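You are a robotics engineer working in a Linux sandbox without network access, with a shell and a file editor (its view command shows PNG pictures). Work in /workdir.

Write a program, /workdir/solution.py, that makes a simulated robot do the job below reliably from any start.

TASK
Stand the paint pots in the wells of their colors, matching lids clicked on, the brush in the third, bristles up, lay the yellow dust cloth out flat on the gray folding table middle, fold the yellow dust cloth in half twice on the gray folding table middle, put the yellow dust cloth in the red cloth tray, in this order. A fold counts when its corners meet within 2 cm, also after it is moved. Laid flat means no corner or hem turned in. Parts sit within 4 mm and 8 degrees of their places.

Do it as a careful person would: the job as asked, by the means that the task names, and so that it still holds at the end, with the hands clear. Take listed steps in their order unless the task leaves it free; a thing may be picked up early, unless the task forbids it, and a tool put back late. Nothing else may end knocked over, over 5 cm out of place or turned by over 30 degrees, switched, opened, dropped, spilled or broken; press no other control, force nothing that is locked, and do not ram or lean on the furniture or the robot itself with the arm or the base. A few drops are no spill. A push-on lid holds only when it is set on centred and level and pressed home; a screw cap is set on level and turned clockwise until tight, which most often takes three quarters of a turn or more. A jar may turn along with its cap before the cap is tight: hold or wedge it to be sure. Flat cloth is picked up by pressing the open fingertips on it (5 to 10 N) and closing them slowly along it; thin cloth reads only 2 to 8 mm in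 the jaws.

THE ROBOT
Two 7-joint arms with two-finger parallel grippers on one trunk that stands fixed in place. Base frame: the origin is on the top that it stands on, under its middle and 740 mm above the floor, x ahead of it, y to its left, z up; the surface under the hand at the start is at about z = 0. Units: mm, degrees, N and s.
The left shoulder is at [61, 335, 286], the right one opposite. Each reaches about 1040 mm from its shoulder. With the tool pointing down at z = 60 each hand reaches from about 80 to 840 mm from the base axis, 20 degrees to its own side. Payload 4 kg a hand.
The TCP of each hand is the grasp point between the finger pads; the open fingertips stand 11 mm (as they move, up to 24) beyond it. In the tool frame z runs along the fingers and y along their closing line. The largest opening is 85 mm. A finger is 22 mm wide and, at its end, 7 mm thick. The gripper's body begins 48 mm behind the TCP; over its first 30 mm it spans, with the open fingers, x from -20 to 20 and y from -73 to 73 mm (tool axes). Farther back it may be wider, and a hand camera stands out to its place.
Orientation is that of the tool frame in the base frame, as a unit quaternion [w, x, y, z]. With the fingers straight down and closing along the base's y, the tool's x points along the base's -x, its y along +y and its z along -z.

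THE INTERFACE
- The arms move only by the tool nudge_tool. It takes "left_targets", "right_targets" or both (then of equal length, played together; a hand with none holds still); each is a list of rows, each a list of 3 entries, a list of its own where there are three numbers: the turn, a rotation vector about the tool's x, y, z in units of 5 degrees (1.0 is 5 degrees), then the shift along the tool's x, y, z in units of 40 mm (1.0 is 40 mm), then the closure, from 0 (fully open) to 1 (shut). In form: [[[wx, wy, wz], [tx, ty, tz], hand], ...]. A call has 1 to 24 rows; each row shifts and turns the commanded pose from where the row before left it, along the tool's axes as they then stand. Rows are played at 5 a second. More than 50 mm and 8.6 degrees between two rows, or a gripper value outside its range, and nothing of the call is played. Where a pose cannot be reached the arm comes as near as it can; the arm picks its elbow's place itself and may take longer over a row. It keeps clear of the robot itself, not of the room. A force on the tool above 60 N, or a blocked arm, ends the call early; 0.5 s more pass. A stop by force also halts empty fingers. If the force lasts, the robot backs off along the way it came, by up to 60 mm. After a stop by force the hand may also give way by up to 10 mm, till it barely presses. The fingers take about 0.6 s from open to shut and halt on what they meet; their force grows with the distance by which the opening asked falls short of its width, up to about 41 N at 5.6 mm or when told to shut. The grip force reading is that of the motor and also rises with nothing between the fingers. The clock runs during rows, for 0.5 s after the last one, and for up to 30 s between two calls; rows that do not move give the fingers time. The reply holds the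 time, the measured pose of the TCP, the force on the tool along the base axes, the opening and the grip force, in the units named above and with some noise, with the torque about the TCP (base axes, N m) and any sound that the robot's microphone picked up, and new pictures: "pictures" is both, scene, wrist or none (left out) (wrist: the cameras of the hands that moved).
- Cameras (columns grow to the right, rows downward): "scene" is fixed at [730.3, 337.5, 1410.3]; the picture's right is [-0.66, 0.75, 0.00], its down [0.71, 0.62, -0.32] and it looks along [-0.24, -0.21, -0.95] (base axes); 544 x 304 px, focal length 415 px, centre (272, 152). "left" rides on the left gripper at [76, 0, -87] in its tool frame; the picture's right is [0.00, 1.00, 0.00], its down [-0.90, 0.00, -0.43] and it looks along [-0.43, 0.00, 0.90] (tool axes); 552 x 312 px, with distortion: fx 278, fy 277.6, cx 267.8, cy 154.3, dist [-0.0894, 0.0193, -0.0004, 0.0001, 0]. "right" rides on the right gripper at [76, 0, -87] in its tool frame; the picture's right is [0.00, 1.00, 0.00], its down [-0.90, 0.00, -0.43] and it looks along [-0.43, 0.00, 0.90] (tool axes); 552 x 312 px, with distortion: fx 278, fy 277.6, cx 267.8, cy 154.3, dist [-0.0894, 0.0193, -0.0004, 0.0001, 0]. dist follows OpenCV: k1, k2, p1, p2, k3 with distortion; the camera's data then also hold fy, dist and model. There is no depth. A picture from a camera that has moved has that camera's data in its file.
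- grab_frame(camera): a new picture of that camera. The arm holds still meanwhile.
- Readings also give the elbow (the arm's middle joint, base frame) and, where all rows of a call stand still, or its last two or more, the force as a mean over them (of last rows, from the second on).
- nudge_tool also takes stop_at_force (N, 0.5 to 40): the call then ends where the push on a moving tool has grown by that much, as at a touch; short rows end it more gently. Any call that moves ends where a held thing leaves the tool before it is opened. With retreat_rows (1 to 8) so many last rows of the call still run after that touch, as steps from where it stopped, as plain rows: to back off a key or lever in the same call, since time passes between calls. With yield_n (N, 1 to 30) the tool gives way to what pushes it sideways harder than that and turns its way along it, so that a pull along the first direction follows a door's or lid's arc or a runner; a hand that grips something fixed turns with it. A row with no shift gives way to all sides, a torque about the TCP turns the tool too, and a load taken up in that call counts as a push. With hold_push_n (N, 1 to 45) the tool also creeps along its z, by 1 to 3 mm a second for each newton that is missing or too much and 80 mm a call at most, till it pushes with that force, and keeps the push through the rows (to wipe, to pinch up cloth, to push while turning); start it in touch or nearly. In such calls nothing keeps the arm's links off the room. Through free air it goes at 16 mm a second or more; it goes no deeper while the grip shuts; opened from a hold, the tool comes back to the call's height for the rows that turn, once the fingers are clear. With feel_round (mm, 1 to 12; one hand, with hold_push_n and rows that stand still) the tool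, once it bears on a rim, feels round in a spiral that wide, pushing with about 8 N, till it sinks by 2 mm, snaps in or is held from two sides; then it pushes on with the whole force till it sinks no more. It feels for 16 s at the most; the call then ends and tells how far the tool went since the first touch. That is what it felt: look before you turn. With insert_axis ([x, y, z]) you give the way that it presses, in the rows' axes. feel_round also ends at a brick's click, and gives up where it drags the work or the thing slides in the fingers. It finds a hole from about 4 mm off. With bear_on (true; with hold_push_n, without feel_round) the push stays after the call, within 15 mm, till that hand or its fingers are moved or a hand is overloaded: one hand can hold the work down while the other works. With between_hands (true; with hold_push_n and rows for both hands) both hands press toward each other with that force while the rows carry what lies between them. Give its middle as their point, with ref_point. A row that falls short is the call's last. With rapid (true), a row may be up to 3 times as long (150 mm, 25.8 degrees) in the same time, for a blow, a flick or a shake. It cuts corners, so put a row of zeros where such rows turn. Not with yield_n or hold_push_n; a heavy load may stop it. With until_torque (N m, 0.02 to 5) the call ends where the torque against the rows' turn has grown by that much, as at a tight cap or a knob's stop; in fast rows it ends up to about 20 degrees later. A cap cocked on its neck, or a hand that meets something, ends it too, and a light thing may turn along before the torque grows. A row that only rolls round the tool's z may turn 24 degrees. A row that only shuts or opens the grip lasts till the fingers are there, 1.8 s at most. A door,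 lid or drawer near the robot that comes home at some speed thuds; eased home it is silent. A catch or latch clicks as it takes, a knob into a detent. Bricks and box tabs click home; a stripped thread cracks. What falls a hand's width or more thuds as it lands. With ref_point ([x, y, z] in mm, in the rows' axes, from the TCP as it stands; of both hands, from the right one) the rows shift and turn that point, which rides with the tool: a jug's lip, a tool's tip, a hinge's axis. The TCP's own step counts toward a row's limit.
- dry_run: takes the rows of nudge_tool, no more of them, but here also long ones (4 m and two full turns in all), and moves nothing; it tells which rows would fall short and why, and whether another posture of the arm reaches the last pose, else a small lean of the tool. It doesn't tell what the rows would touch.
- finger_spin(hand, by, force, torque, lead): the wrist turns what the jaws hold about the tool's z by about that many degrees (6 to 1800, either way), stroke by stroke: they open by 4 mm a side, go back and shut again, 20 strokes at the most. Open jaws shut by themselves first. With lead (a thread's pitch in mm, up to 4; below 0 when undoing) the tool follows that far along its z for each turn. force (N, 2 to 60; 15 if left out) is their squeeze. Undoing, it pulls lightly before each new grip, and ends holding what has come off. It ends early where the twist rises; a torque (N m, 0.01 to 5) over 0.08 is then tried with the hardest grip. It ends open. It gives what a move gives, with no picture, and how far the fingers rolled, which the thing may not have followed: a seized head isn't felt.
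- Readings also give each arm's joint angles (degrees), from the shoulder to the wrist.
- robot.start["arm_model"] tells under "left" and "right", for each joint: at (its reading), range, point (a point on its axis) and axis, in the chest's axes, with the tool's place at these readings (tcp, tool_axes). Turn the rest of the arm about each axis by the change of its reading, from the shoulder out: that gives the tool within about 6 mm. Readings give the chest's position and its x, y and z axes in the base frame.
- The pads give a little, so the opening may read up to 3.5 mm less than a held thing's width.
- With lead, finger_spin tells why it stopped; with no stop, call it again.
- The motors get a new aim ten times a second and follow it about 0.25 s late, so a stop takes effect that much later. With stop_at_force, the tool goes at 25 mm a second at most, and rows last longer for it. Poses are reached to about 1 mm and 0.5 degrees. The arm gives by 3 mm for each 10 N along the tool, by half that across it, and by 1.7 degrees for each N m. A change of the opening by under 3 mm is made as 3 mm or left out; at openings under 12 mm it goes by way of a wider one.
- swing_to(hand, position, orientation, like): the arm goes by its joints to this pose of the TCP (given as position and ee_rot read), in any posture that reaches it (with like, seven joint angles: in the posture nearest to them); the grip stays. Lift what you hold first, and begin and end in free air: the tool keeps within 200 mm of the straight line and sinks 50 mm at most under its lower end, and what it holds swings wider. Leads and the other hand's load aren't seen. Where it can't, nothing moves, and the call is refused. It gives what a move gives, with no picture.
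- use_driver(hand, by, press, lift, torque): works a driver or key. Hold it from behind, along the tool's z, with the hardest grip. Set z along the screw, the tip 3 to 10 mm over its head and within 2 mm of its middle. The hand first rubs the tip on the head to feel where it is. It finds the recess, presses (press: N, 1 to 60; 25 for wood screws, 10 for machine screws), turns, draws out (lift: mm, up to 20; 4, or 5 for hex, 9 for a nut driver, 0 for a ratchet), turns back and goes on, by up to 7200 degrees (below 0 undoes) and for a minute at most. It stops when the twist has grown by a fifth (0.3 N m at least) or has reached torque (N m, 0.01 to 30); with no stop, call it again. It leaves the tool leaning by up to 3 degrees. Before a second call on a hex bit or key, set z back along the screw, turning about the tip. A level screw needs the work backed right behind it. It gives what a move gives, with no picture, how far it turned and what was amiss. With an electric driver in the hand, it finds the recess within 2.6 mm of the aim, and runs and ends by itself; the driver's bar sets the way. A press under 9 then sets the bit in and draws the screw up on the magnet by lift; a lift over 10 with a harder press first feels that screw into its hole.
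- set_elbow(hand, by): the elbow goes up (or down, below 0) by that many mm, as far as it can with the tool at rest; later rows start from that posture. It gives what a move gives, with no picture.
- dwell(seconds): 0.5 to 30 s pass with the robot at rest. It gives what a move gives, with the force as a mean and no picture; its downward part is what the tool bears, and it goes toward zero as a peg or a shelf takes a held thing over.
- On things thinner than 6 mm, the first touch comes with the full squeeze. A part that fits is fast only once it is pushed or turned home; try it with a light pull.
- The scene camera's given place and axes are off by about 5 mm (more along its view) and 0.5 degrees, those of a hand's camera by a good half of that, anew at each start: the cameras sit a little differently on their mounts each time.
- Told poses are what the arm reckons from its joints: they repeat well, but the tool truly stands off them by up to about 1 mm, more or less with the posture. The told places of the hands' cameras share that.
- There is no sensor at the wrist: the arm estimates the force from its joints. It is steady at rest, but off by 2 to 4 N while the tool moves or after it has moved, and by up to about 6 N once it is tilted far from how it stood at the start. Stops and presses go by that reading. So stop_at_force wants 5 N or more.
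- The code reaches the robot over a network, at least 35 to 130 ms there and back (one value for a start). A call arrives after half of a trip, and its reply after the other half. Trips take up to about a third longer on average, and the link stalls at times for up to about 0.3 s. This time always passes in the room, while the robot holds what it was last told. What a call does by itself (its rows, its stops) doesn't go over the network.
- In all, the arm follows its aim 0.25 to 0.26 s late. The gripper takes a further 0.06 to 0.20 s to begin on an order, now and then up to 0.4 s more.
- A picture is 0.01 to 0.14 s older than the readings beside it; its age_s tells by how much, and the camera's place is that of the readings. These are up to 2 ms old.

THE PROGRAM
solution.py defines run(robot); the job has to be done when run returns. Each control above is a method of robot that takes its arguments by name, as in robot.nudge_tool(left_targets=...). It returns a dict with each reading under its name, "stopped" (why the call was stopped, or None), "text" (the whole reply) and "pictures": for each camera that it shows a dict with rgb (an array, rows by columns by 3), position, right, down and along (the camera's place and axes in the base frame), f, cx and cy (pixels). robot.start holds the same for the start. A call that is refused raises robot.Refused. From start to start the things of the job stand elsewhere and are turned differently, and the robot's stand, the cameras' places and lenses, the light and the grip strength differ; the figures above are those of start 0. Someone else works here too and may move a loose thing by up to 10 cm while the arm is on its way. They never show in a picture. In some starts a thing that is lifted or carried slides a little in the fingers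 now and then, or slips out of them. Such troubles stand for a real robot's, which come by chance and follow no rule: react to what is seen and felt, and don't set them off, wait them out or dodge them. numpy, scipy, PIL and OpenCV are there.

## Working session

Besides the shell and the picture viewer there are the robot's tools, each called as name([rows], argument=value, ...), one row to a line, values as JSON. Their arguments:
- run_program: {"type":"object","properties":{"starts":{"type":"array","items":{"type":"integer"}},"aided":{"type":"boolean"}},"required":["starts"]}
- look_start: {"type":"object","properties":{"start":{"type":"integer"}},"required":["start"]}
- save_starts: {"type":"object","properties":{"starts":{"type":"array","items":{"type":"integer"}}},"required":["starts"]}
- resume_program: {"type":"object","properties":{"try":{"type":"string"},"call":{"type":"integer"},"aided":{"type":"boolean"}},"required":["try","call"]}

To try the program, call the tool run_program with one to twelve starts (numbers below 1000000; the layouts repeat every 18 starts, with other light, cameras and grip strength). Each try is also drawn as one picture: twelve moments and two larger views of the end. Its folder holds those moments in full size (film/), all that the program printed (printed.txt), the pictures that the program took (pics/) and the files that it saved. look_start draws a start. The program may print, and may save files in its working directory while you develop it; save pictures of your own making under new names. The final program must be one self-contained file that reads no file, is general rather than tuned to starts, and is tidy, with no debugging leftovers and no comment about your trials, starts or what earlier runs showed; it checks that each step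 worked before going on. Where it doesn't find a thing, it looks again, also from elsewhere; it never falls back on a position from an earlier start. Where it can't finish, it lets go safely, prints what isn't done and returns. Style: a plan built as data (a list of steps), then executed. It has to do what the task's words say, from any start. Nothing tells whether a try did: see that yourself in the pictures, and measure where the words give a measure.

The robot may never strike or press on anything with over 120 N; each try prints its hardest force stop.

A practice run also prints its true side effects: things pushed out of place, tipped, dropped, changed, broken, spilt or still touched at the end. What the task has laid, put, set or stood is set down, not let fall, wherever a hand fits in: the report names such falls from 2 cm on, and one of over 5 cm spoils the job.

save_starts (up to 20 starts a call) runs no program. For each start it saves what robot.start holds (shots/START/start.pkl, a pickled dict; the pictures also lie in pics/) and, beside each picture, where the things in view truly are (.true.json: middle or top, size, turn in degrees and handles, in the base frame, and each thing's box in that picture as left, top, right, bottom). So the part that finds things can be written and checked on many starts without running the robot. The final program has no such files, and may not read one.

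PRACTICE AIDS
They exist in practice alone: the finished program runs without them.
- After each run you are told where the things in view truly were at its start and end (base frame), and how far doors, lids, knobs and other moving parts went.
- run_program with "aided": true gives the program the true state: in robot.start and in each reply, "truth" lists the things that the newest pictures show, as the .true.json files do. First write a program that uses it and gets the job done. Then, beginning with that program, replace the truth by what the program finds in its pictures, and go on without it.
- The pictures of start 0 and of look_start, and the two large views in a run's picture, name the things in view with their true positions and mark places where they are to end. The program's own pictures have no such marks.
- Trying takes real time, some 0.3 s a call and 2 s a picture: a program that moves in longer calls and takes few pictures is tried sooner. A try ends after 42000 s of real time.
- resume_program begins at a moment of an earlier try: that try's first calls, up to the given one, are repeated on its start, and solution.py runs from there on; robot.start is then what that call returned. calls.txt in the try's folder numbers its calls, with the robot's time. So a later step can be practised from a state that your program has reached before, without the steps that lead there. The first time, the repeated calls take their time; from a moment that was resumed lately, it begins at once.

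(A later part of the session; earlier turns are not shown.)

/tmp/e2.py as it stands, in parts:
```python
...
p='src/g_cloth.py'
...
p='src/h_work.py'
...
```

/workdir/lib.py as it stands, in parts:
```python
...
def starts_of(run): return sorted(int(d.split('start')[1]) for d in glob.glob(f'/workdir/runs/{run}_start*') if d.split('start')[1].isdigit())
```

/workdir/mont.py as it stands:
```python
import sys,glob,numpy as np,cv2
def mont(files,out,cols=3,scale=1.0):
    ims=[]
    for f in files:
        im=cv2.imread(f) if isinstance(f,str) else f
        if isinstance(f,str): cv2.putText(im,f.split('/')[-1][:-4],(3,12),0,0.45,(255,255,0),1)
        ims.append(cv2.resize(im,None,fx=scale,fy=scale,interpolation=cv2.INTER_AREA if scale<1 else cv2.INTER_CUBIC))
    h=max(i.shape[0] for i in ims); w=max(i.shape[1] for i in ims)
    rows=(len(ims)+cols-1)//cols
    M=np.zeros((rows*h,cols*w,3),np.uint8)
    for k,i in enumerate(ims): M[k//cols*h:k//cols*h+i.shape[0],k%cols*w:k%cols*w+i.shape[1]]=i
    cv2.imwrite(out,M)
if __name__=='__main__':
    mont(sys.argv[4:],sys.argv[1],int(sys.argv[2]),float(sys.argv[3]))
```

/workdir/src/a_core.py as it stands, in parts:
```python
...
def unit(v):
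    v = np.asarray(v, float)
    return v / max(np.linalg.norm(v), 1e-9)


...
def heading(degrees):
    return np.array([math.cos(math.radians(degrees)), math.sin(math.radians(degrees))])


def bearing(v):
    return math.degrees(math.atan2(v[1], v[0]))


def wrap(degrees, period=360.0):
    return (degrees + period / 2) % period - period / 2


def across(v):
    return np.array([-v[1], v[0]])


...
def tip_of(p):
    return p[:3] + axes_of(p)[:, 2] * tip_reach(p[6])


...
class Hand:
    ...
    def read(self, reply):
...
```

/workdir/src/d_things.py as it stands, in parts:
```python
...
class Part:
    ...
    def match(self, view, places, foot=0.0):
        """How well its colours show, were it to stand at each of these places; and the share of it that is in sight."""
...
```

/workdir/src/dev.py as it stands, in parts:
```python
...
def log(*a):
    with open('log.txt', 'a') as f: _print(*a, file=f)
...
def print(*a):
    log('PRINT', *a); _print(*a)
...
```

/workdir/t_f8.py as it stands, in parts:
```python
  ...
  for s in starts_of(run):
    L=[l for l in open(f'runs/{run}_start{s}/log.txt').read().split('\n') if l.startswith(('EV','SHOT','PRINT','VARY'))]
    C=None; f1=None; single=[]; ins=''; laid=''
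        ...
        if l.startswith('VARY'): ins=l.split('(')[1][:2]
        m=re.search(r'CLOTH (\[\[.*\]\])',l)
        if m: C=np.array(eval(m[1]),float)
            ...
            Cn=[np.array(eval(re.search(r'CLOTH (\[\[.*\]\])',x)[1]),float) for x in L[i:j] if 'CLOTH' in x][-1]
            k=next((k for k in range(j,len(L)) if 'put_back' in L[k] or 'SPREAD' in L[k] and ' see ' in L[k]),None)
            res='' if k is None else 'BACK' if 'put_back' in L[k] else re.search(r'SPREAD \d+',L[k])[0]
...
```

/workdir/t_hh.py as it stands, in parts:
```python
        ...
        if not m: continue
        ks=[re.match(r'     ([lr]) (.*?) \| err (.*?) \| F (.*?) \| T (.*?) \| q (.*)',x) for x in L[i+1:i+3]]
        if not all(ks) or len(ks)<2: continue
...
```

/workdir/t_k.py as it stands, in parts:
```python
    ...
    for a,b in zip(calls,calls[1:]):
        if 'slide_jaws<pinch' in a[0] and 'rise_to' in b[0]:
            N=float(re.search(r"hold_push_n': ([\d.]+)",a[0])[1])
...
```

View /workdir/v/a.png

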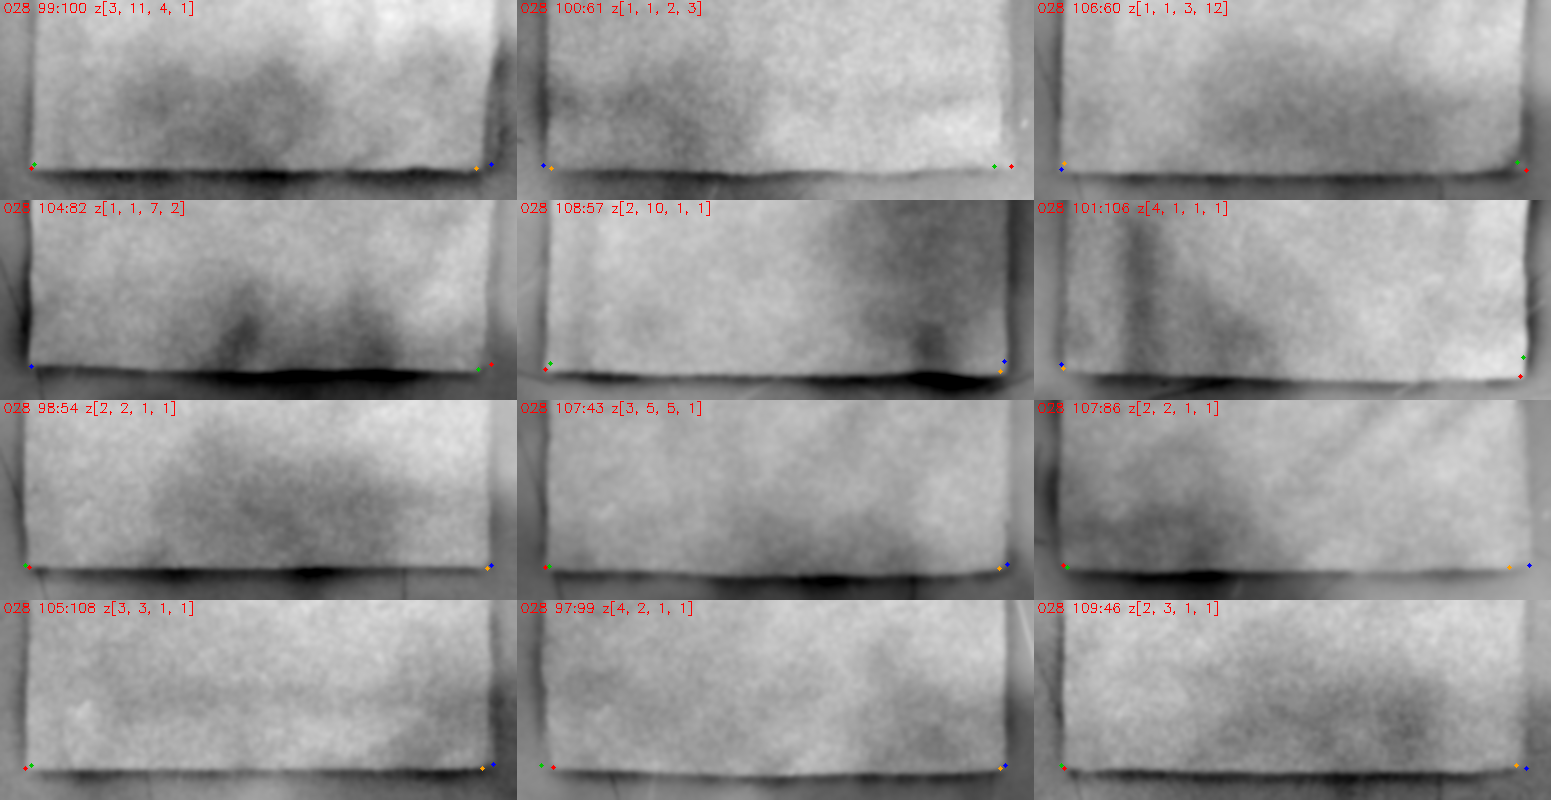

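```bash
cd /workdir && cat > t_f9.py <<'EOF'
"""t_f9.py RUN..: F1 in the hands' frame: before, after the pinch, landed"""
import sys,re
from lib import *
f=lambda s:np.array([float(v) for v in s.split()])
for run in sys.argv[1:]:
  for s in starts_of(run):
    L=open(f'runs/{run}_start{s}/log.txt').read().split('\n'); C=None; P={}; Fo={}; st=None
    for i,l in enumerate(L):
        m=re.search(r'CLOTH (\[\[.*\]\])',l)
        if m: C=np.array(eval(m[1]),float)
        k=re.match(r'     ([lr]) (.*?) \| err (.*?) \| F (.*?) \|',l)
        if k: P[k[1]]=f(k[2]); Fo[k[1]]=f(k[4])
        if l.startswith('[') and 'slide_jaws<pinch' in l: P0={h:p.copy() for h,p in P.items()}; C0=C.copy()
        m=re.match(r'EV (\d+) pinch F1 .* c(-?\d+)',l)
        if m: st=m; P1={h:p.copy() for h,p in P.items()}
        if st and ' wings ' in l: C1=C.copy()
        if st and l.startswith('EV') and ' glide ' in l: P2={h:p.copy() for h,p in P.items()}; C2=C.copy(); ten=(Fo['l']-Fo['r'])[:2]@unit((P['r']-P['l'])[:2])/2
        if st and l.startswith('EV') and 'put_back' in l: st=None
        if st and l.startswith('EV') and ' see ' in l:
            def frame(P):
                a,b=tip_of(P['l']),tip_of(P['r']); v=unit((a-b)[:2]); return (a+b)[:2]/2,np.c_[-across(v),v],a,b
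            o0,R0,a,b=frame(P0); o2,R2,a2,b2=frame(P2); fw=np.sign(heading(float(st[2]))@R2[:,0])
            X0=(C0[:,:2]-o0)@R0*[fw,1]; order=sorted(range(4),key=lambda i:(X0[i,0]<0,X0[i,1]<0))  # lead-left, lead-right, trail-left, trail-right
            o1,R1,_,_=frame(P1); X1=(C1[:,:2]-o1)@R1*[fw,1]; X3=(C[:,:2]-o2)@R2*[fw,1]
            lat=lambda X:f'{X[order[:2],1].mean():+5.1f} {X[order[2:],1].mean():+5.1f}'
            wid=lambda X:f'{X[order[0],1]-X[order[1],1]:.0f} {X[order[2],1]-X[order[3],1]:.0f}'
            ln=lambda X:' '.join(f'{abs(X[i,0]):.0f}' for i in order)
            D=X3[order[2:]]-X3[order[:2]]
            print(f"{run}:{s:<3} {st[1]:>4} line {bearing(R0[:,1]):4.0f} turn {wrap(bearing(R2[:,1])-bearing(R0[:,1])):4.0f} fw {fw:+.0f} | lat {lat(X0)} > {lat(X1)} > {lat(X3)} | wid {wid(X0)} > {wid(X3)} | len {ln(X0)} > {ln(X1)} | T-B {D.round().astype(int).tolist()} ten {ten:.0f}".replace(', ',',')); st=None
EOF
python3 t_f9.py 027 028
```

```text
027:83   460 line   60 turn   15 fw +1 | lat  +1.7  +1.8 >  -0.1  +1.4 >  -4.2  +2.0 | wid 277 272 > 274 272 | len 168 169 166 165 > 145 144 146 140 | T-B [[0,5],[-3,7]] ten 0
027:85   254 line   45 turn   15 fw +1 | lat  +1.6  +0.1 >  +0.6  +1.2 >  -0.0  +1.7 | wid 277 270 > 277 272 | len 167 168 167 162 > 146 145 146 141 | T-B [[-2,-1],[0,4]] ten -0
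027:85   843 line  119 turn    1 fw +1 | lat  -4.3  -1.8 >  -3.2  -1.7 >  -3.4  -0.4 | wid 278 272 > 278 272 | len 168 167 165 168 > 148 146 145 146 | T-B [[0,0],[-2,6]] ten 0
027:86   372 line   45 turn   30 fw +1 | lat  +0.6  -1.1 >  +0.1  +0.9 >  -0.5  +1.4 | wid 277 271 > 276 275 | len 168 166 165 166 > 146 145 143 145 | T-B [[2,1],[-3,2]] ten 1
027:86   651 line  136 turn   44 fw -1 | lat  -3.3  -8.6 >  -2.3  -7.1 >  -1.8  -5.8 | wid 274 276 > 278 276 | len 167 169 167 169 > 143 148 146 148 | T-B [[-3,-5],[-1,-3]] ten -0
027:86   833 line  150 turn  -45 fw +1 | lat  -4.5  +1.3 >  -3.4  +1.4 >  -6.3  +1.8 | wid 277 273 > 277 274 | len 168 166 169 170 > 147 146 146 147 | T-B [[-1,7],[-5,10]] ten -0
027:87   309 line   45 turn   30 fw +1 | lat  +0.6  +0.3 >  -0.1  +1.1 >  +0.6  +1.6 | wid 279 273 > 279 275 | len 166 166 169 165 > 146 145 146 143 | T-B [[-3,-1],[-1,3]] ten 0
027:89   277 line   29 turn   46 fw +1 | lat  +2.3  -4.3 >  -0.7  -0.4 >  -1.3  -0.4 | wid 275 272 > 278 273 | len 166 170 168 160 > 146 147 144 142 | T-B [[-2,-1],[0,3]] ten -1
027:90   447 line   29 turn   46 fw +1 | lat  +2.7  -2.3 >  +3.2  +1.0 >  -0.4  +1.0 | wid 275 274 > 273 276 | len 169 172 168 165 > 142 147 144 146 | T-B [[2,3],[-4,0]] ten 0
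027:90   815 line   44 turn   32 fw +1 | lat  -1.5  -2.9 >  -2.7  -0.9 >  -2.4  -0.1 | wid 276 269 > 276 274 | len 168 171 165 165 > 148 147 144 145 | T-B [[1,1],[-3,3]] ten -0
027:91   849 line   44 turn   31 fw +1 | lat  +1.5  +1.3 >  +1.5  +2.8 >  -0.8  +3.5 | wid 277 270 > 277 271 | len 167 169 165 161 > 145 146 144 142 | T-B [[1,1],[0,7]] ten -1
027:92   266 line   45 turn   30 fw +1 | lat  +3.7  -0.2 >  -2.6  -6.8 >  -0.5  -7.8 | wid 278 270 > 278 271 | len 166 169 167 163 > 145 140 144 123 | T-B [[-2,-11],[22,-4]] ten 1
027:92   622 line  122 turn   14 fw +1 | lat  -9.1  -3.6 >  -8.0  -2.8 >  -8.5  -1.7 | wid 272 273 > 276 273 | len 162 163 162 166 > 144 145 144 148 | T-B [[-4,5],[-4,8]] ten -0
027:92   759 line   30 turn   45 fw +1 | lat  +4.3  +4.5 >  +3.7  +5.4 >  +1.7  +5.0 | wid 276 272 > 277 272 | len 167 168 169 164 > 146 145 145 143 | T-B [[-1,1],[-2,6]] ten -0
027:93   819 line  137 turn   -2 fw +1 | lat  -8.0  -2.1 >  -5.5  -3.2 >  -4.1  -0.6 | wid 268 272 > 272 269 | len 166 168 163 166 > 145 148 147 145 | T-B [[-5,2],[-1,5]] ten 1
027:94   492 line   44 turn   32 fw +1 | lat  +4.4  -0.9 >  +4.0  +3.6 >  +3.8  +5.0 | wid 279 273 > 279 275 | len 165 168 169 166 > 143 145 144 146 | T-B [[0,-1],[-3,3]] ten -2
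027:94   859 line   -1 turn   61 fw -1 | lat  +1.2  +2.8 >  +2.2  +0.3 >  +9.2  +6.5 | wid 277 278 > 275 277 | len 173 170 163 166 > 147 146 146 147 | T-B [[-3,-2],[-3,-4]] ten 1
027:95   475 line  106 turn   15 fw +1 | lat  -3.1  -5.5 >  -3.2  -4.6 >  -4.8  -5.5 | wid 265 272 > 273 273 | len 167 169 166 164 > 145 146 145 145 | T-B [[-4,-1],[-4,0]] ten -0
027:95   780 line   90 turn  -30 fw +1 | lat  -5.8  -0.7 >  -6.2  -1.7 >  -7.6  -1.9 | wid 274 272 > 277 276 | len 170 164 167 169 > 148 143 145 146 | T-B [[-3,5],[-7,6]] ten -0
028:97   454 line   45 turn   30 fw +1 | lat  +1.5  +2.1 >  +1.7  +2.3 >  +2.3  +3.1 | wid 274 274 > 274 274 | len 168 169 168 167 > 146 147 147 147 | T-B [[-5,1],[-4,1]] ten -1
028:97   939 line   45 turn   30 fw +1 | lat  +3.7  -2.1 >  +2.6  +0.8 >  +3.2  +1.3 | wid 278 267 > 279 269 | len 167 169 166 166 > 147 146 142 144 | T-B [[-2,-7],[-1,3]] ten 0
028:98   376 line   45 turn   29 fw +1 | lat  -0.7  -1.2 >  -0.9  -1.3 >  -1.1  -1.0 | wid 279 273 > 280 275 | len 168 170 166 167 > 146 146 145 146 | T-B [[-1,-2],[-2,3]] ten 1
028:98   870 line   -5 turn   80 fw +1 | lat  +7.2  -2.4 >  +4.4  +0.4 >  +3.1  -0.6 | wid 266 274 > 271 273 | len 170 170 165 161 > 146 146 145 146 | T-B [[-1,-2],[-3,-5]] ten 1
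028:99   367 line   45 turn   30 fw +1 | lat  -0.1  +1.2 >  -1.5  +1.2 >  -1.6  +2.3 | wid 279 272 > 278 275 | len 168 167 167 162 > 147 146 146 142 | T-B [[0,2],[2,6]] ten -0
028:99   850 line    2 turn   58 fw +1 | lat  -0.1  +8.3 >  +0.1  +7.8 >  +1.5  +7.4 | wid 271 269 > 274 268 | len 167 158 169 157 > 149 142 146 143 | T-B [[-3,3],[-3,9]] ten 1
028:100  258 line   31 turn   44 fw +1 | lat  +0.2  +2.2 >  -0.1  +0.9 >  +1.0  +1.5 | wid 279 268 > 277 272 | len 169 165 168 166 > 145 144 148 144 | T-B [[-1,-2],[1,3]] ten -1
028:100  497 line -163 turn  -76 fw +1 | lat  -5.3  +0.8 >  -4.7  +0.9 >  -4.6  +2.4 | wid 275 270 > 276 272 | len 170 169 162 163 > 148 146 142 144 | T-B [[-1,5],[-2,9]] ten 1
028:100  955 line -180 turn  -76 fw +1 | lat  +3.2  +1.7 >  +1.7  +3.8 >  -0.7  +5.5 | wid 275 269 > 277 270 | len 169 169 168 163 > 147 145 145 144 | T-B [[-3,3],[-5,10]] ten 2
028:100 1112 line  -16 turn   31 fw +1 | lat  +1.2  -1.8 >  +0.5  +0.5 >  +0.3  -0.4 | wid 275 276 > 276 276 | len 166 166 170 169 > 146 146 146 147 | T-B [[-1,-1],[-1,-1]] ten -1
028:101  248 line   57 turn   18 fw +1 | lat  -1.8  +1.1 >  -1.0  +0.7 >  -2.2  +1.9 | wid 273 272 > 273 272 | len 166 166 167 164 > 145 145 146 142 | T-B [[-1,4],[1,4]] ten 0
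028:101 1084 line  -30 turn   -0 fw -1 | lat  -2.0  +1.0 >  +0.6  +3.7 >  +2.9  +3.4 | wid 264 273 > 277 276 | len 155 167 168 169 > 134 149 146 147 | T-B [[-12,0],[-4,1]] ten 1
028:103  624 line -180 turn  -60 fw +1 | lat  -1.2  -0.2 >  -2.3  +7.6 >  -3.9  +5.0 | wid 279 275 > 278 276 | len 168 170 167 167 > 147 147 137 149 | T-B [[2,8],[-7,10]] ten 1
028:103  739 line   -1 turn   76 fw +1 | lat  +0.3  +2.6 >  -0.5  +2.1 >  -0.3  +1.6 | wid 277 275 > 277 276 | len 168 167 168 167 > 147 146 147 142 | T-B [[-1,2],[0,2]] ten 1
028:103 1060 line   -0 turn   75 fw +1 | lat  -2.7  +1.5 >  -4.1  +1.0 >  -4.4  -1.0 | wid 276 274 > 276 273 | len 167 165 167 168 > 146 143 146 143 | T-B [[-2,1],[-3,5]] ten -0
028:104  368 line   44 turn   31 fw +1 | lat  +2.7  +3.2 >  -0.9  +2.3 >  -3.2  +1.8 | wid 279 273 > 277 273 | len 165 169 168 169 > 145 144 145 142 | T-B [[0,3],[-2,7]] ten -0
028:104  738 line   46 turn   29 fw +1 | lat  +0.5  +2.7 >  -0.4  +1.5 >  -3.9  +0.0 | wid 277 269 > 276 270 | len 166 167 168 166 > 145 145 145 143 | T-B [[0,1],[-5,7]] ten 0
028:105  359 line   46 turn   29 fw +1 | lat  -1.1  +0.8 >  -2.1  +0.8 >  -6.9  -0.5 | wid 278 275 > 278 276 | len 168 168 167 165 > 146 144 146 143 | T-B [[0,5],[-6,8]] ten -1
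028:105 1105 line   45 turn   30 fw +1 | lat  -2.9  +1.8 >  -1.4  +3.9 >  -2.4  +3.0 | wid 279 273 > 277 275 | len 168 164 170 167 > 147 147 147 147 | T-B [[-3,4],[-3,7]] ten -0
028:106  525 line   46 turn   28 fw +1 | lat  -1.8  +3.7 >  -1.4  +3.1 >  -2.7  +1.1 | wid 278 270 > 277 273 | len 170 169 166 161 > 145 146 144 140 | T-B [[-4,2],[5,5]] ten -1
028:107  257 line   31 turn   44 fw +1 | lat  +1.5  +1.3 >  +0.2  +2.3 >  -0.4  +2.9 | wid 272 273 > 275 272 | len 169 166 165 161 > 146 142 146 142 | T-B [[-1,2],[-2,5]] ten 1
028:107  733 line  152 turn  -33 fw +1 | lat  -6.5  +0.7 >  -3.9  +0.4 >  -6.2  +0.8 | wid 277 269 > 278 270 | len 171 166 161 164 > 147 147 144 143 | T-B [[-1,3],[-2,11]] ten 1
028:107 1052 line  150 turn  -45 fw +1 | lat  -8.1  +1.6 > -18.2  -7.9 > -10.8 -11.4 | wid 273 265 > 274 266 | len 170 166 163 164 > 148 127 145 122 | T-B [[-3,-4],[19,3]] ten 2
028:108  408 line  135 turn   45 fw -1 | lat -12.0  -7.5 >  -7.3  -5.1 >  -2.4  -4.9 | wid 267 271 > 272 275 | len 166 160 168 170 > 145 143 145 147 | T-B [[-6,-1],[-5,-4]] ten 1
028:108 1148 line   48 turn   27 fw +1 | lat  +0.9  +0.0 >  +2.4  +2.3 >  +0.7  +2.4 | wid 276 271 > 276 270 | len 167 157 168 163 > 144 146 146 146 | T-B [[-3,-1],[-3,4]] ten -1
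028:109  250 line   45 turn   30 fw +1 | lat  +1.0  +2.9 >  +0.1  +1.8 >  +0.4  +2.5 | wid 279 270 > 278 271 | len 168 168 166 163 > 146 146 144 142 | T-B [[-2,-1],[2,6]] ten -0
028:109  486 line  -15 turn   90 fw +1 | lat  -2.0  -0.3 >  -1.0  -0.4 >  -0.9  -1.9 | wid 269 274 > 274 273 | len 166 164 166 169 > 145 147 146 147 | T-B [[-2,-1],[-2,-1]] ten -1
028:109  865 line  -12 turn   87 fw +1 | lat  +4.1  +0.2 >  +3.1  +1.0 >  +4.4  +0.5 | wid 269 270 > 274 272 | len 169 169 164 167 > 147 146 144 146 | T-B [[0,-5],[-2,-3]] ten -1
```

```bash
cd /workdir; ls; wc -l src/*.py; cat build.sh
```

```text
build.sh
close.py
data.pk
ev.sh
ev2.sh
ev3.sh
fake.py
halves.pk
heaps.pk
lays.pk
lib.py
log.txt
mont.py
mounts013.pkl
off.py
old
pics
raw.py
runs
shots
show.py
solution.py
src
start0
t_box.py
t_corn.py
t_corner.py
t_cz.py
t_data.py
t_exp.py
t_f1.py
t_f2.py
t_f3.py
t_f4.py
t_f5.py
t_f6.py
t_f7.py
t_f8.py
t_f9.py
t_fake.py
t_first.py
t_fit.py
t_flat.py
t_gap.py
t_h.py
t_half.py
t_heap.py
t_heaps.py
t_hems.py
t_hh.py
t_hv.py
t_k.py
t_lays.py
t_p2.py
t_p3.py
t_post.py
t_read.py
t_seek.py
t_seq.py
t_shots.py
t_sides.py
t_stroke.py
t_swivel.py
t_taut.py
t_tens.py
t_time.py
t_top.py
t_wing.py
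t_x.py
t_zoom.py
v
   272 src/a_core.py
   377 src/b_plan.py
   183 src/c_sight.py
   280 src/d_things.py
    58 src/dev.py
    78 src/dev2.py
   376 src/e_parts.py
   169 src/f_sheet.py
   411 src/g_cloth.py
   341 src/h_work.py
    66 src/i_main.py
    94 src/x1.py
   126 src/x10.py
    83 src/x11.py
     9 src/x12.py
     6 src/x13.py
    77 src/x2.py
   127 src/x3.py
    85 src/x4.py
   135 src/x5.py
   183 src/x6.py
    17 src/x7.py
     5 src/x8.py
   127 src/x9.py
  3685 total
#!/bin/bash
# usage: build.sh [extra files...]
cd /workdir; cat src/[a-z]_*.py "$@" > solution.py; python3 -c "import ast;ast.parse(open('solution.py').read())"
```

```bash
cd /workdir; cat src/h_work.py
```

```text
# ---------------------------------------------------------------- the steps with the cloth
# A folded cloth's outline is kept in one order. Folded once: an open corner, the two ends of the crease, the other open
# corner. Folded twice: the second crease's open end, the cloth's centre, the first crease's ends, the corners that meet.

HALF, QUARTER = np.array([276.0, 167.0]), np.array([168.0, 140.0])


def ordered(quad, like):
    """The corners of a four-sided figure in the order of those of a like one."""
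    orders = [np.roll(quad[::step], shift, 0) for step in (1, -1) for shift in range(4)]
    return min(orders, key=lambda order: ((order - order.mean(0) - like + like.mean(0)) ** 2).sum())


class ClothWork:
    """Spreading, folding and stowing the cloth; each step ends with a look at what it has done."""
    SECOND_INSETS, SECOND_FORCE, SECOND_BIAS = (16, 14), 14, 3.5
    SECOND_LEAN = (-12, -24, -34, -38, -38, -38, -38)
    OVERHANG, FACE_LEAN, TRAY_LEAN = 34.0, 70.0, 25.0

    def __init__(self, scene):
        self.scene, self.body, self.handler = scene, scene.body, ClothHandler(scene)
        self.near = None
        self.folds, self.corners, self.floor = 0, None, 0.0     # how often it is folded, and where it lies so
        self.laid, self.first_fold = None, None                 # the flight that last laid it out, and the next one
        self.shunned = []                                       # grips that have not served: place, radius, what is left of their promise
        self.awkward = []                                       # where it has lain flat but could not be folded
        self.misses, self.creased = 0, False
        self.random = np.random.default_rng(0)

    def see(self, height, corners=None, z=2.0):
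        """The cloth from above, whole if it can be had; it is sought all over the table if need be."""
        body, scene, yaw = self.body, self.scene, 0.0
        if corners is not None:
            self.near, yaw = corners.mean(0), np.clip(wrap(box_round(corners)[1] + 90, 180), -60, 60)
        if rows_between(body.right.aim, body.rest_pose(body.right)) > 0.5:
            body.travel({body.right: body.rest_pose(body.right)})
        spots, sheet = [spot[0] for spot in SURVEY + FURTHER], None
        for attempt in range(len(spots)):
            view = scene.look(self.near, height, yaw, ahead=0.17 * height)
            try:
                sheet = Sheet(view, self.near, z=z)
            except Trouble:
                self.near, height = np.array(spots[attempt], float), 500
                continue
            self.near = sheet.centre
            if sheet.whole or attempt >= 3:
                return sheet
            height, yaw = min(height + 50, 560), (yaw, 30, -30)[attempt]
        raise Trouble("the cloth was not found")

    # ------------------------------------------------------------ spreading

    @staticmethod
    def corner_grip(corner, side, opening=40, inset=12):
        """The pinch near a corner that closes along its first or its second side."""
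        along, turn = corner.sides[side], (1, -1)[side]
        angle = np.clip((corner.sides[1] - corner.sides[0]) % 360, 30, 90)
        depth = 30 + 12 / math.tan(math.radians(angle))
        return Grip(corner.xy + heading(along) * depth + heading(along + 90 * turn) * inset, along, opening, 15,
                    slant=45 * turn, curled=corner.curled)

    def edge_hold(self, grips, span, body):
        """The hold by two points of the cloth's edge. The wider they are apart, the less hangs below them."""
        length = min(np.prod(CLOTH) / (span + 29), CLOTH[0] + 10)
        return Lay(grips, span, length - 49, 30, max(span + 27, CLOTH[1] - 30), body, nearest=230,
                   lean=(Lay.LEAN / 2, Lay.LEAN, Lay.LEAN, Lay.LEAN, -2.5, -2.5), strict=6,
                   then=lambda flight: [self.first_hold(flight.shape, flight)],
                   after=lambda flight: 15 * sum(abs(ordered(quad, flight.shape) - flight.shape).max() < 50 for quad in self.awkward))

    def corner_holds(self, sheet, luck):
        """Ways to hang the cloth by a hem or by one corner, each with its promise, the most promising first."""
        holds, curled = [], sheet.curled_hems(self.laid.shape[:2] if self.laid else ())
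        hems = curled + [(worth * (0.15 if curled else 1), *hem) for worth, *hem in sheet.hems()]
        for (worth, a, b, length), sides in itertools.product(hems, ((1, 0), (0, 0), (1, 1))):
            grips, askew = [self.corner_grip(a, sides[0]), self.corner_grip(b, sides[1])], sides != (1, 0)
            holds.append((worth * 0.45 ** askew, self.edge_hold(grips, length - 29 - 18 * askew, bearing(b.xy - a.xy) + 90)))
        for corner, side in itertools.product(sheet.corners()[:6], (0, 1)):
            grip = self.corner_grip(corner, side)
            holds.append((0.005 + 0.03 * corner.trust,
                          Lay([grip], 0, math.hypot(*CLOTH) - 45, 30, 200, grip.heading + grip.slant, stray=3, nearest=280)))
        holds = [(worth * self.random.uniform(luck, 1) * math.prod(
            left for grip in hold.grips for xy, radius, left in self.shunned if apart(grip.xy, xy) < radius), hold) for worth, hold in holds]
        return sorted(holds, key=lambda pair: -pair[0])

    def spread(self, sheet, luck):
        """Lifts the cloth and lays it down anew; gives its corners as they are meant to lie, or None."""
        handler, least, flight = self.handler, math.inf, None
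        for worth, hold in self.corner_holds(sheet, luck):
            doubt = -25 * math.log(worth + 1e-9)
            if doubt + 8 > least:
                break
            option = handler.plan(hold)
            if option and doubt + option.cost < least:
                least, flight = doubt + option.cost, option
        if not flight:
            raise Trouble("no corner of the cloth can be reached")
        return self.lay(flight, 9)

    def lay(self, flight, force, thickest=math.inf):
        """Makes a flight that lays the cloth out. A hem that has been held twice running had better trail the next time."""
        grips, held = list(flight.grips.values()), self.handler.pinch(flight, force)
        missed = (held < 1.6) | (held > thickest)
        if missed.any():
            self.shunned += [(grip.xy, 15, 0.25) for grip, miss in zip(grips, missed) if miss]
            return self.handler.put_back(flight, grips[0].opening + 2)
        again = self.laid and all(min(apart(grip.xy, corner) for corner in self.laid.shape[:2]) < 70 for grip in grips)
        self.folds, self.floor, self.laid = 0, 0.0, flight
        self.handler.glide(flight)
        self.handler.set_down(flight)
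        self.shunned = [(corner, 70, 0.5) for corner in flight.shape[:2] if again]
        return flight.shape

    def unfold(self, sheet, attempt):
        """Opens a fold that is not true. A small, light pinch takes the top layer alone."""
        corners, opening, force = ordered(sheet.quad(), self.corners), 36 + 2 * attempt, 7 + attempt
        if self.folds == 1 and attempt < 2:
            corners = corners[::int(np.sign(-cv2.contourArea(np.float32(corners), True)))]
            a, b, inward = corners[0], corners[3], bearing(corners[1] + corners[2] - corners[0] - corners[3])
            grips = [self.corner_grip(Corner(a + heading(inward) * 3, (inward - 90, inward)), 1, opening, 16),
                     self.corner_grip(Corner(b + heading(inward) * 3, (inward, inward + 90)), 0, opening, 16)]
            flight = self.handler.plan(self.edge_hold(grips, CLOTH[1] - 37, inward))
            if flight and flight.cost < 35:
                return self.lay(flight, force, 3.6)
        if self.folds == 1:
            place, inward = corners[[0, 3]].mean(0), unit(corners[1] - corners[0])
        else:
            place, inward = corners[0] + unit(corners[3] - corners[0]) * (70 if self.floor else 45), unit(corners[1] - corners[0])
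        grip = Grip(place + inward * ((31, 46, 38)[attempt % 3] + 8 * self.floor), bearing(inward), opening, height=2 + self.floor, slant=0.0)
        flight = self.handler.plan(Lay([grip], 0, 340, 40, 200, grip.heading, stray=3, nearest=280))
        return flight and self.lay(flight, force)

    def smooth_corners(self, sheet, limit):
        """Presses down the corners that stand up or have just been uncurled; tells whether there were any.

        A tip that lies turned under is not pressed, for that would set its crease."""
        corners, flaws, flight = sheet.quad(), sheet.strays()[1], self.laid
        wiped = [keys[-1] for hand, keys in flight.keys.items() if flight.grips[hand].curled] if flight else []
        due = [(corner, flaw) for corner, flaw in zip(corners, flaws) if flaw >= limit or any(apart(corner, p) < 70 for p in wiped)]
        if any(10.5 < flaw < 16 for flaw in flaws):
            return False
        for corner, flaw in due:
            outward = unit(corner - corners.mean(0))
            self.handler.pat([corner - outward * np.clip(flaw, 13, 20)], outward, sweep=28)
        return bool(due)

    def lay_flat(self):
        scene, shape = self.scene, self.corners if self.folds else None
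        scene.heap, self.shunned = [], []
        self.near = scene.middle + (40, -30) if self.near is None else self.near
        scene.tray.find(scene.look(scene.tray.xy, 400, -20, ahead=60))
        for attempt in range(14):
            sheet = self.see(480, shape, 2 + self.floor)
            limits = np.add((18, 12, 8, 6) if self.creased else (5.5, 10, 7.5, 5.8), np.clip(attempt - 5, 0, 3) * 0.7)
            placed = self.handler.outside(sheet.quad()) < 0.3
            if placed and sheet.fits(CLOTH, *limits[:3] + 1.5, 27) and self.smooth_corners(sheet, limits[3]):
                sheet = self.see(480, sheet.quad())
            if placed and sheet.fits(CLOTH, *limits):
                self.first_fold = self.handler.plan(self.first_hold(sheet.quad(), self.laid))
                if self.first_fold and self.first_fold.cost < FORBIDDEN / 2:
                    return
                self.awkward.append(sheet.quad())
            if self.folds and sheet.folded and attempt < 4:
                shape = self.unfold(sheet, attempt)
            else:
                shape = self.spread(sheet, 1.0 if attempt < 2 else 0.4)
        raise Trouble("the cloth does not come to lie flat")

    # ------------------------------------------------------------ folding

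    @staticmethod
    def middle_hold(a, b, length, insets, opening, **how):
        """The hold by the two ends of a line across the middle of a cloth of this length."""
        line = unit(b - a)
        grips = [Grip(xy, bearing(line) + 90, opening, upright=7) for xy in (a + line * insets[0], b - line * insets[1])]
        return Hold(grips, apart(a, b) - sum(insets) - 2, (length - opening) / 2, opening / 2 - 4, apart(a, b), **how)

    def first_hold(self, corners, laid):
        """The hold by the middles of the long sides. The hem that the cloth was laid out by had better come underneath."""
        def second_holds(flight):
            half = flight.shape[[3, 0, 1, 2]]
            return [self.second_hold(spun(half - half.mean(0), turn) + half.mean(0) - (abs(turn) * 1.5, 0)) for turn in (0, -5, 5)]

        corners = np.roll(corners, -int(apart(corners[1], corners[2]) > apart(corners[0], corners[1])), 0)
        inset = (14, 17, 12)[self.misses % 3]
        return self.middle_hold(corners[:2].mean(0), corners[2:].mean(0), CLOTH[0], (inset, inset), 46.0, lean=(-15, -34, -38),
                                rear=-5 * heading(laid.course) if laid else np.zeros(2), then=second_holds)

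    def second_hold(self, half):
        """The hold by the middles of the open side and of the crease.

        The half that leads comes underneath and falls a little short. The bias makes up for that, and so does the way
        in which a top layer comes to lie: slightly to the left of the lower one."""
        def turn_to_edge(flight):
            corners = self.landed_quarter(flight)
            return (wrap(120 - bearing(corners[3] - corners[1])) / 110) ** 2

        a, b = half[[0, 3]].mean(0), half[1:3].mean(0)
        return self.middle_hold(a, b, CLOTH[1], self.SECOND_INSETS, FULL_OPEN, lean=self.SECOND_LEAN,
                                bias=self.SECOND_BIAS, rear=-5 * across(unit(b - a)), after=turn_to_edge)

    @staticmethod
    def landed_quarter(flight):
        open_end = flight.part(-1)[0][0]
        first = apart(open_end, flight.shape[0]) < apart(open_end, flight.shape[1])
        return flight.shape[[0, 1, 2, 3] if first else [1, 0, 3, 2]]

    def wings(self, flight):
        """What each hand's camera sees of the pinched cloth: for the leading and the trailing side, how far it reaches."""
        return np.array([wings(self.scene.shoot(hand), hand, flight.ahead) for hand in flight.keys])

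    def fold_once(self):
        flight = self.first_fold
        held, reaches = self.handler.pinch(flight, 9), self.wings(flight)[:, :, 1]
        if held.min() < 1.9 or np.any(abs(reaches[:, 0] - reaches[:, 1]) > 16):
            self.misses += 1
            self.handler.put_back(flight, 80)
            raise Trouble("the middles of the cloth's sides could not be taken")
        self.handler.glide(flight)
        self.handler.let_go(flight)
        self.check_half(flight.shape[[3, 0, 1, 2]], 4.0)

    def check_half(self, corners, slack=0.0):
        """Looks at the cloth that is folded once: a layer that stands out makes it too long, or spoils its outline."""
        sheet = self.see(360, corners)
        self.folds, self.corners = 1, ordered(sheet.quad(), corners)
        first, _, second, open_side = side_lengths(self.corners)
        if abs(open_side - HALF[0]) > 3.6 + slack or abs(first - second) > 4.5 + slack \
                or not sheet.fits(HALF, 12, 12, 3.4 + slack / 2, 6 + slack):
            raise Trouble("the first fold is not true")

    def press_crease(self):
        a, b = self.corners[1:3]
        line, outward = unit(b - a), unit(a + b - self.corners[0] - self.corners[3])
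        self.handler.pat(np.linspace(a + line * 13, b - line * 13, round(apart(a, b) / 28)) - outward * 7, outward)
        self.creased = True
        self.check_half(self.corners)

    def take_both_layers(self):
        """Pinches the cloth that is folded once. Both layers are held if the open side is thick and neither stays behind."""
        for _ in range(3):
            flight = self.handler.plan(self.second_hold(self.corners))
            if not flight:
                break
            held, reaches = self.handler.pinch(flight, self.SECOND_FORCE), self.wings(flight)
            mostly, most = reaches[:, :, 0], reaches[:, :, 1]
            uneven = np.any(abs(np.diff(mostly) + 2 * self.SECOND_BIAS) > 11) or np.any(most - mostly > 10)
            if np.all(held > (4.2, 3)) and held.max() < 9.5 and not uneven:
                return flight
            self.handler.put_back(flight, FULL_OPEN)
            sheet = self.see(360, self.corners)
            self.corners = ordered(sheet.quad(), self.corners)
            if not sheet.fits(HALF, 32, 8, 10, 8.5):
                break
        raise Trouble("both layers of the cloth could not be taken")

    def fold_again(self):
        flight = self.take_both_layers()
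        self.handler.glide(flight)
        self.handler.let_go(flight)
        if not self.lies_folded(self.landed_quarter(flight), 12, 12, 9, 9):
            raise Trouble("the second fold is not true")

    def lies_folded(self, corners, *limits):
        """Looks at the cloth that is folded twice."""
        sheet = self.see(260, corners, 3 + self.floor)
        self.folds, self.corners = 2, ordered(sheet.quad(), corners)
        return sheet.fits(QUARTER, *limits)

    # ------------------------------------------------------------ into the tray

    def slide_to_edge(self):
        """Slides the folded cloth till the corners that meet stand out over the table's left edge."""
        edge, shape = self.scene.middle[1] + HALF_TABLE[1], self.corners - self.corners[3]
        shape = spun(shape, 120 - bearing(-shape[1]))
        for short in (14, 0, 0, 0):
            goal = shape + (400, edge + self.OVERHANG - short)
            self.handler.drag(self.corners, goal)
            quad = ordered(self.see(260, goal, 3).quad(), goal)
            self.corners = spun(shape - shape[1], bearing(quad[0] - quad[1] + quad[3] - quad[2])
                                - bearing(shape[0] - shape[1] + shape[3] - shape[2])) + quad[1]
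            if abs(self.corners[3, 1] - edge - self.OVERHANG) < 4:
                return
        raise Trouble("the cloth did not come to the table's edge")

    def tray_flight(self):
        """The hand's keys from the grip on the corners that meet, over the table and down into the tray."""
        tray, corners, hand = self.scene.tray, self.corners, self.body.left
        outward = unit(corners[3] - corners[1])
        facing, edge = bearing(outward), self.scene.middle[1] + HALF_TABLE[1]
        grip = corners[3] - outward * (corners[3, 1] - edge - 11 * abs(outward[0]) - 4) / outward[1]
        drop, slant = apart(grip, corners[1]), wrap(facing - bearing(corners[3] - corners[2]))
        ways, costs = [], []
        for turn, side, hanging, landing in itertools.product(range(4), (-90, 90), (20, 32, 44), (self.TRAY_LEAN, 16)):
            yaw = tray.yaw + 90 * turn
            course = facing + wrap(yaw + slant - facing)
            ahead, slack = heading(course), (np.roll(tray.INSIDE, turn) - QUARTER) / 2
            end = tray.xy + ahead * (drop - math.hypot(*QUARTER) / 2) \
                - spun((slack - np.minimum(20, slack)) * np.sign(heading(slant)), yaw)
            rise = ((0, 4, self.FACE_LEAN), (5, 50, self.FACE_LEAN - 15), (50, 160, 40), (110, drop + 125, 20))
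            glide = ((drop + 26, drop + 125, hanging), (drop + 26, drop + 50, hanging), (drop - 6, drop + 2, hanging),
                     (drop / 2 - 16, drop / 2 + 4, (hanging + landing) / 2), (18, 38, landing), (0, 12, landing))
            ways.append([tip_pose(grip - outward * back, z, facing + side, -outward * lean) for back, z, lean in rise]
                        + [tip_pose(end - ahead * back, z, course + side, -ahead * lean) for back, z, lean in glide])
            costs.append(abs(hanging - 30) / 20 + (self.TRAY_LEAN - landing) / 2 + turn % 2)
        costs = self.body.rate({hand: np.array(ways)}) + costs
        if costs.min() >= FORBIDDEN:
            raise Trouble("no way into the tray")
        return np.array(ways[np.argmin(costs)]), outward

    def stow(self):
        body, hand, tray = self.body, self.body.left, self.scene.tray
        tray.find(self.scene.look(tray.xy, 400, -20, ahead=60))
        self.slide_to_edge()
        keys, outward = self.tray_flight()
        beside = moved(keys[0], outward * 55, opening=70)
        body.travel({hand: moved(beside, dz=135)})
        body.play_out(Path(hand).to(beside).to(moved(keys[0], opening=70), speed=70).wait(1))
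        body.play_out(Path(hand).grip(14, 4).grip(0).wait(2))
        if hand.opening < 2.5:
            body.play_out(Path(hand).grip(70, 3).to(beside, speed=70).up(135))
            raise Trouble("the fingers missed the folded cloth")
        body.play_out(Path(hand).through([keys[1:3]], 110).through([keys[3:5]], 190).through([keys[5:6]], 120).wait(5))
        if self.gapes(hand):
            self.near, self.folds = self.scene.middle + (120, 70), 0
            body.travel({hand: moved(hand.aim, self.near - hand.aim[:2])})
            raise Trouble("a corner of the folded cloth is not in the fingers")
        body.play_out(Path(hand).through([keys[6:8]], 130).through([keys[8:]], 80).wait(1))
        axes, loose = axes_of(hand.aim), moved(hand.aim, opening=32)
        loose[:3] += axes[:, 1] * np.sign(axes[2, 1]) * 14
        body.play_out(Path(hand).to(loose, rows=3).wait(2))
        body.play_out(Path(hand).to(loose - np.r_[axes[:, 2] * 45, np.zeros(4)], speed=70).up(90))
        self.floor, turn = tray.FLOOR, bearing(tip_of(keys[-1])[:2] - tip_of(keys[5])[:2]) - bearing(outward)
        if not self.lies_folded(spun(self.corners - self.corners.mean(0), turn) + tray.xy, 12, 12, 12, 12):
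            raise Trouble("the cloth does not lie folded in the tray")

    def gapes(self, hand):
        """Whether the folded cloth hangs open, as it does when a corner has dropped: it then fills more of the hand's view."""
        view = self.scene.shoot(hand)
        return (is_yellow(view.colours) * view.clear).mean() > 0.088
```

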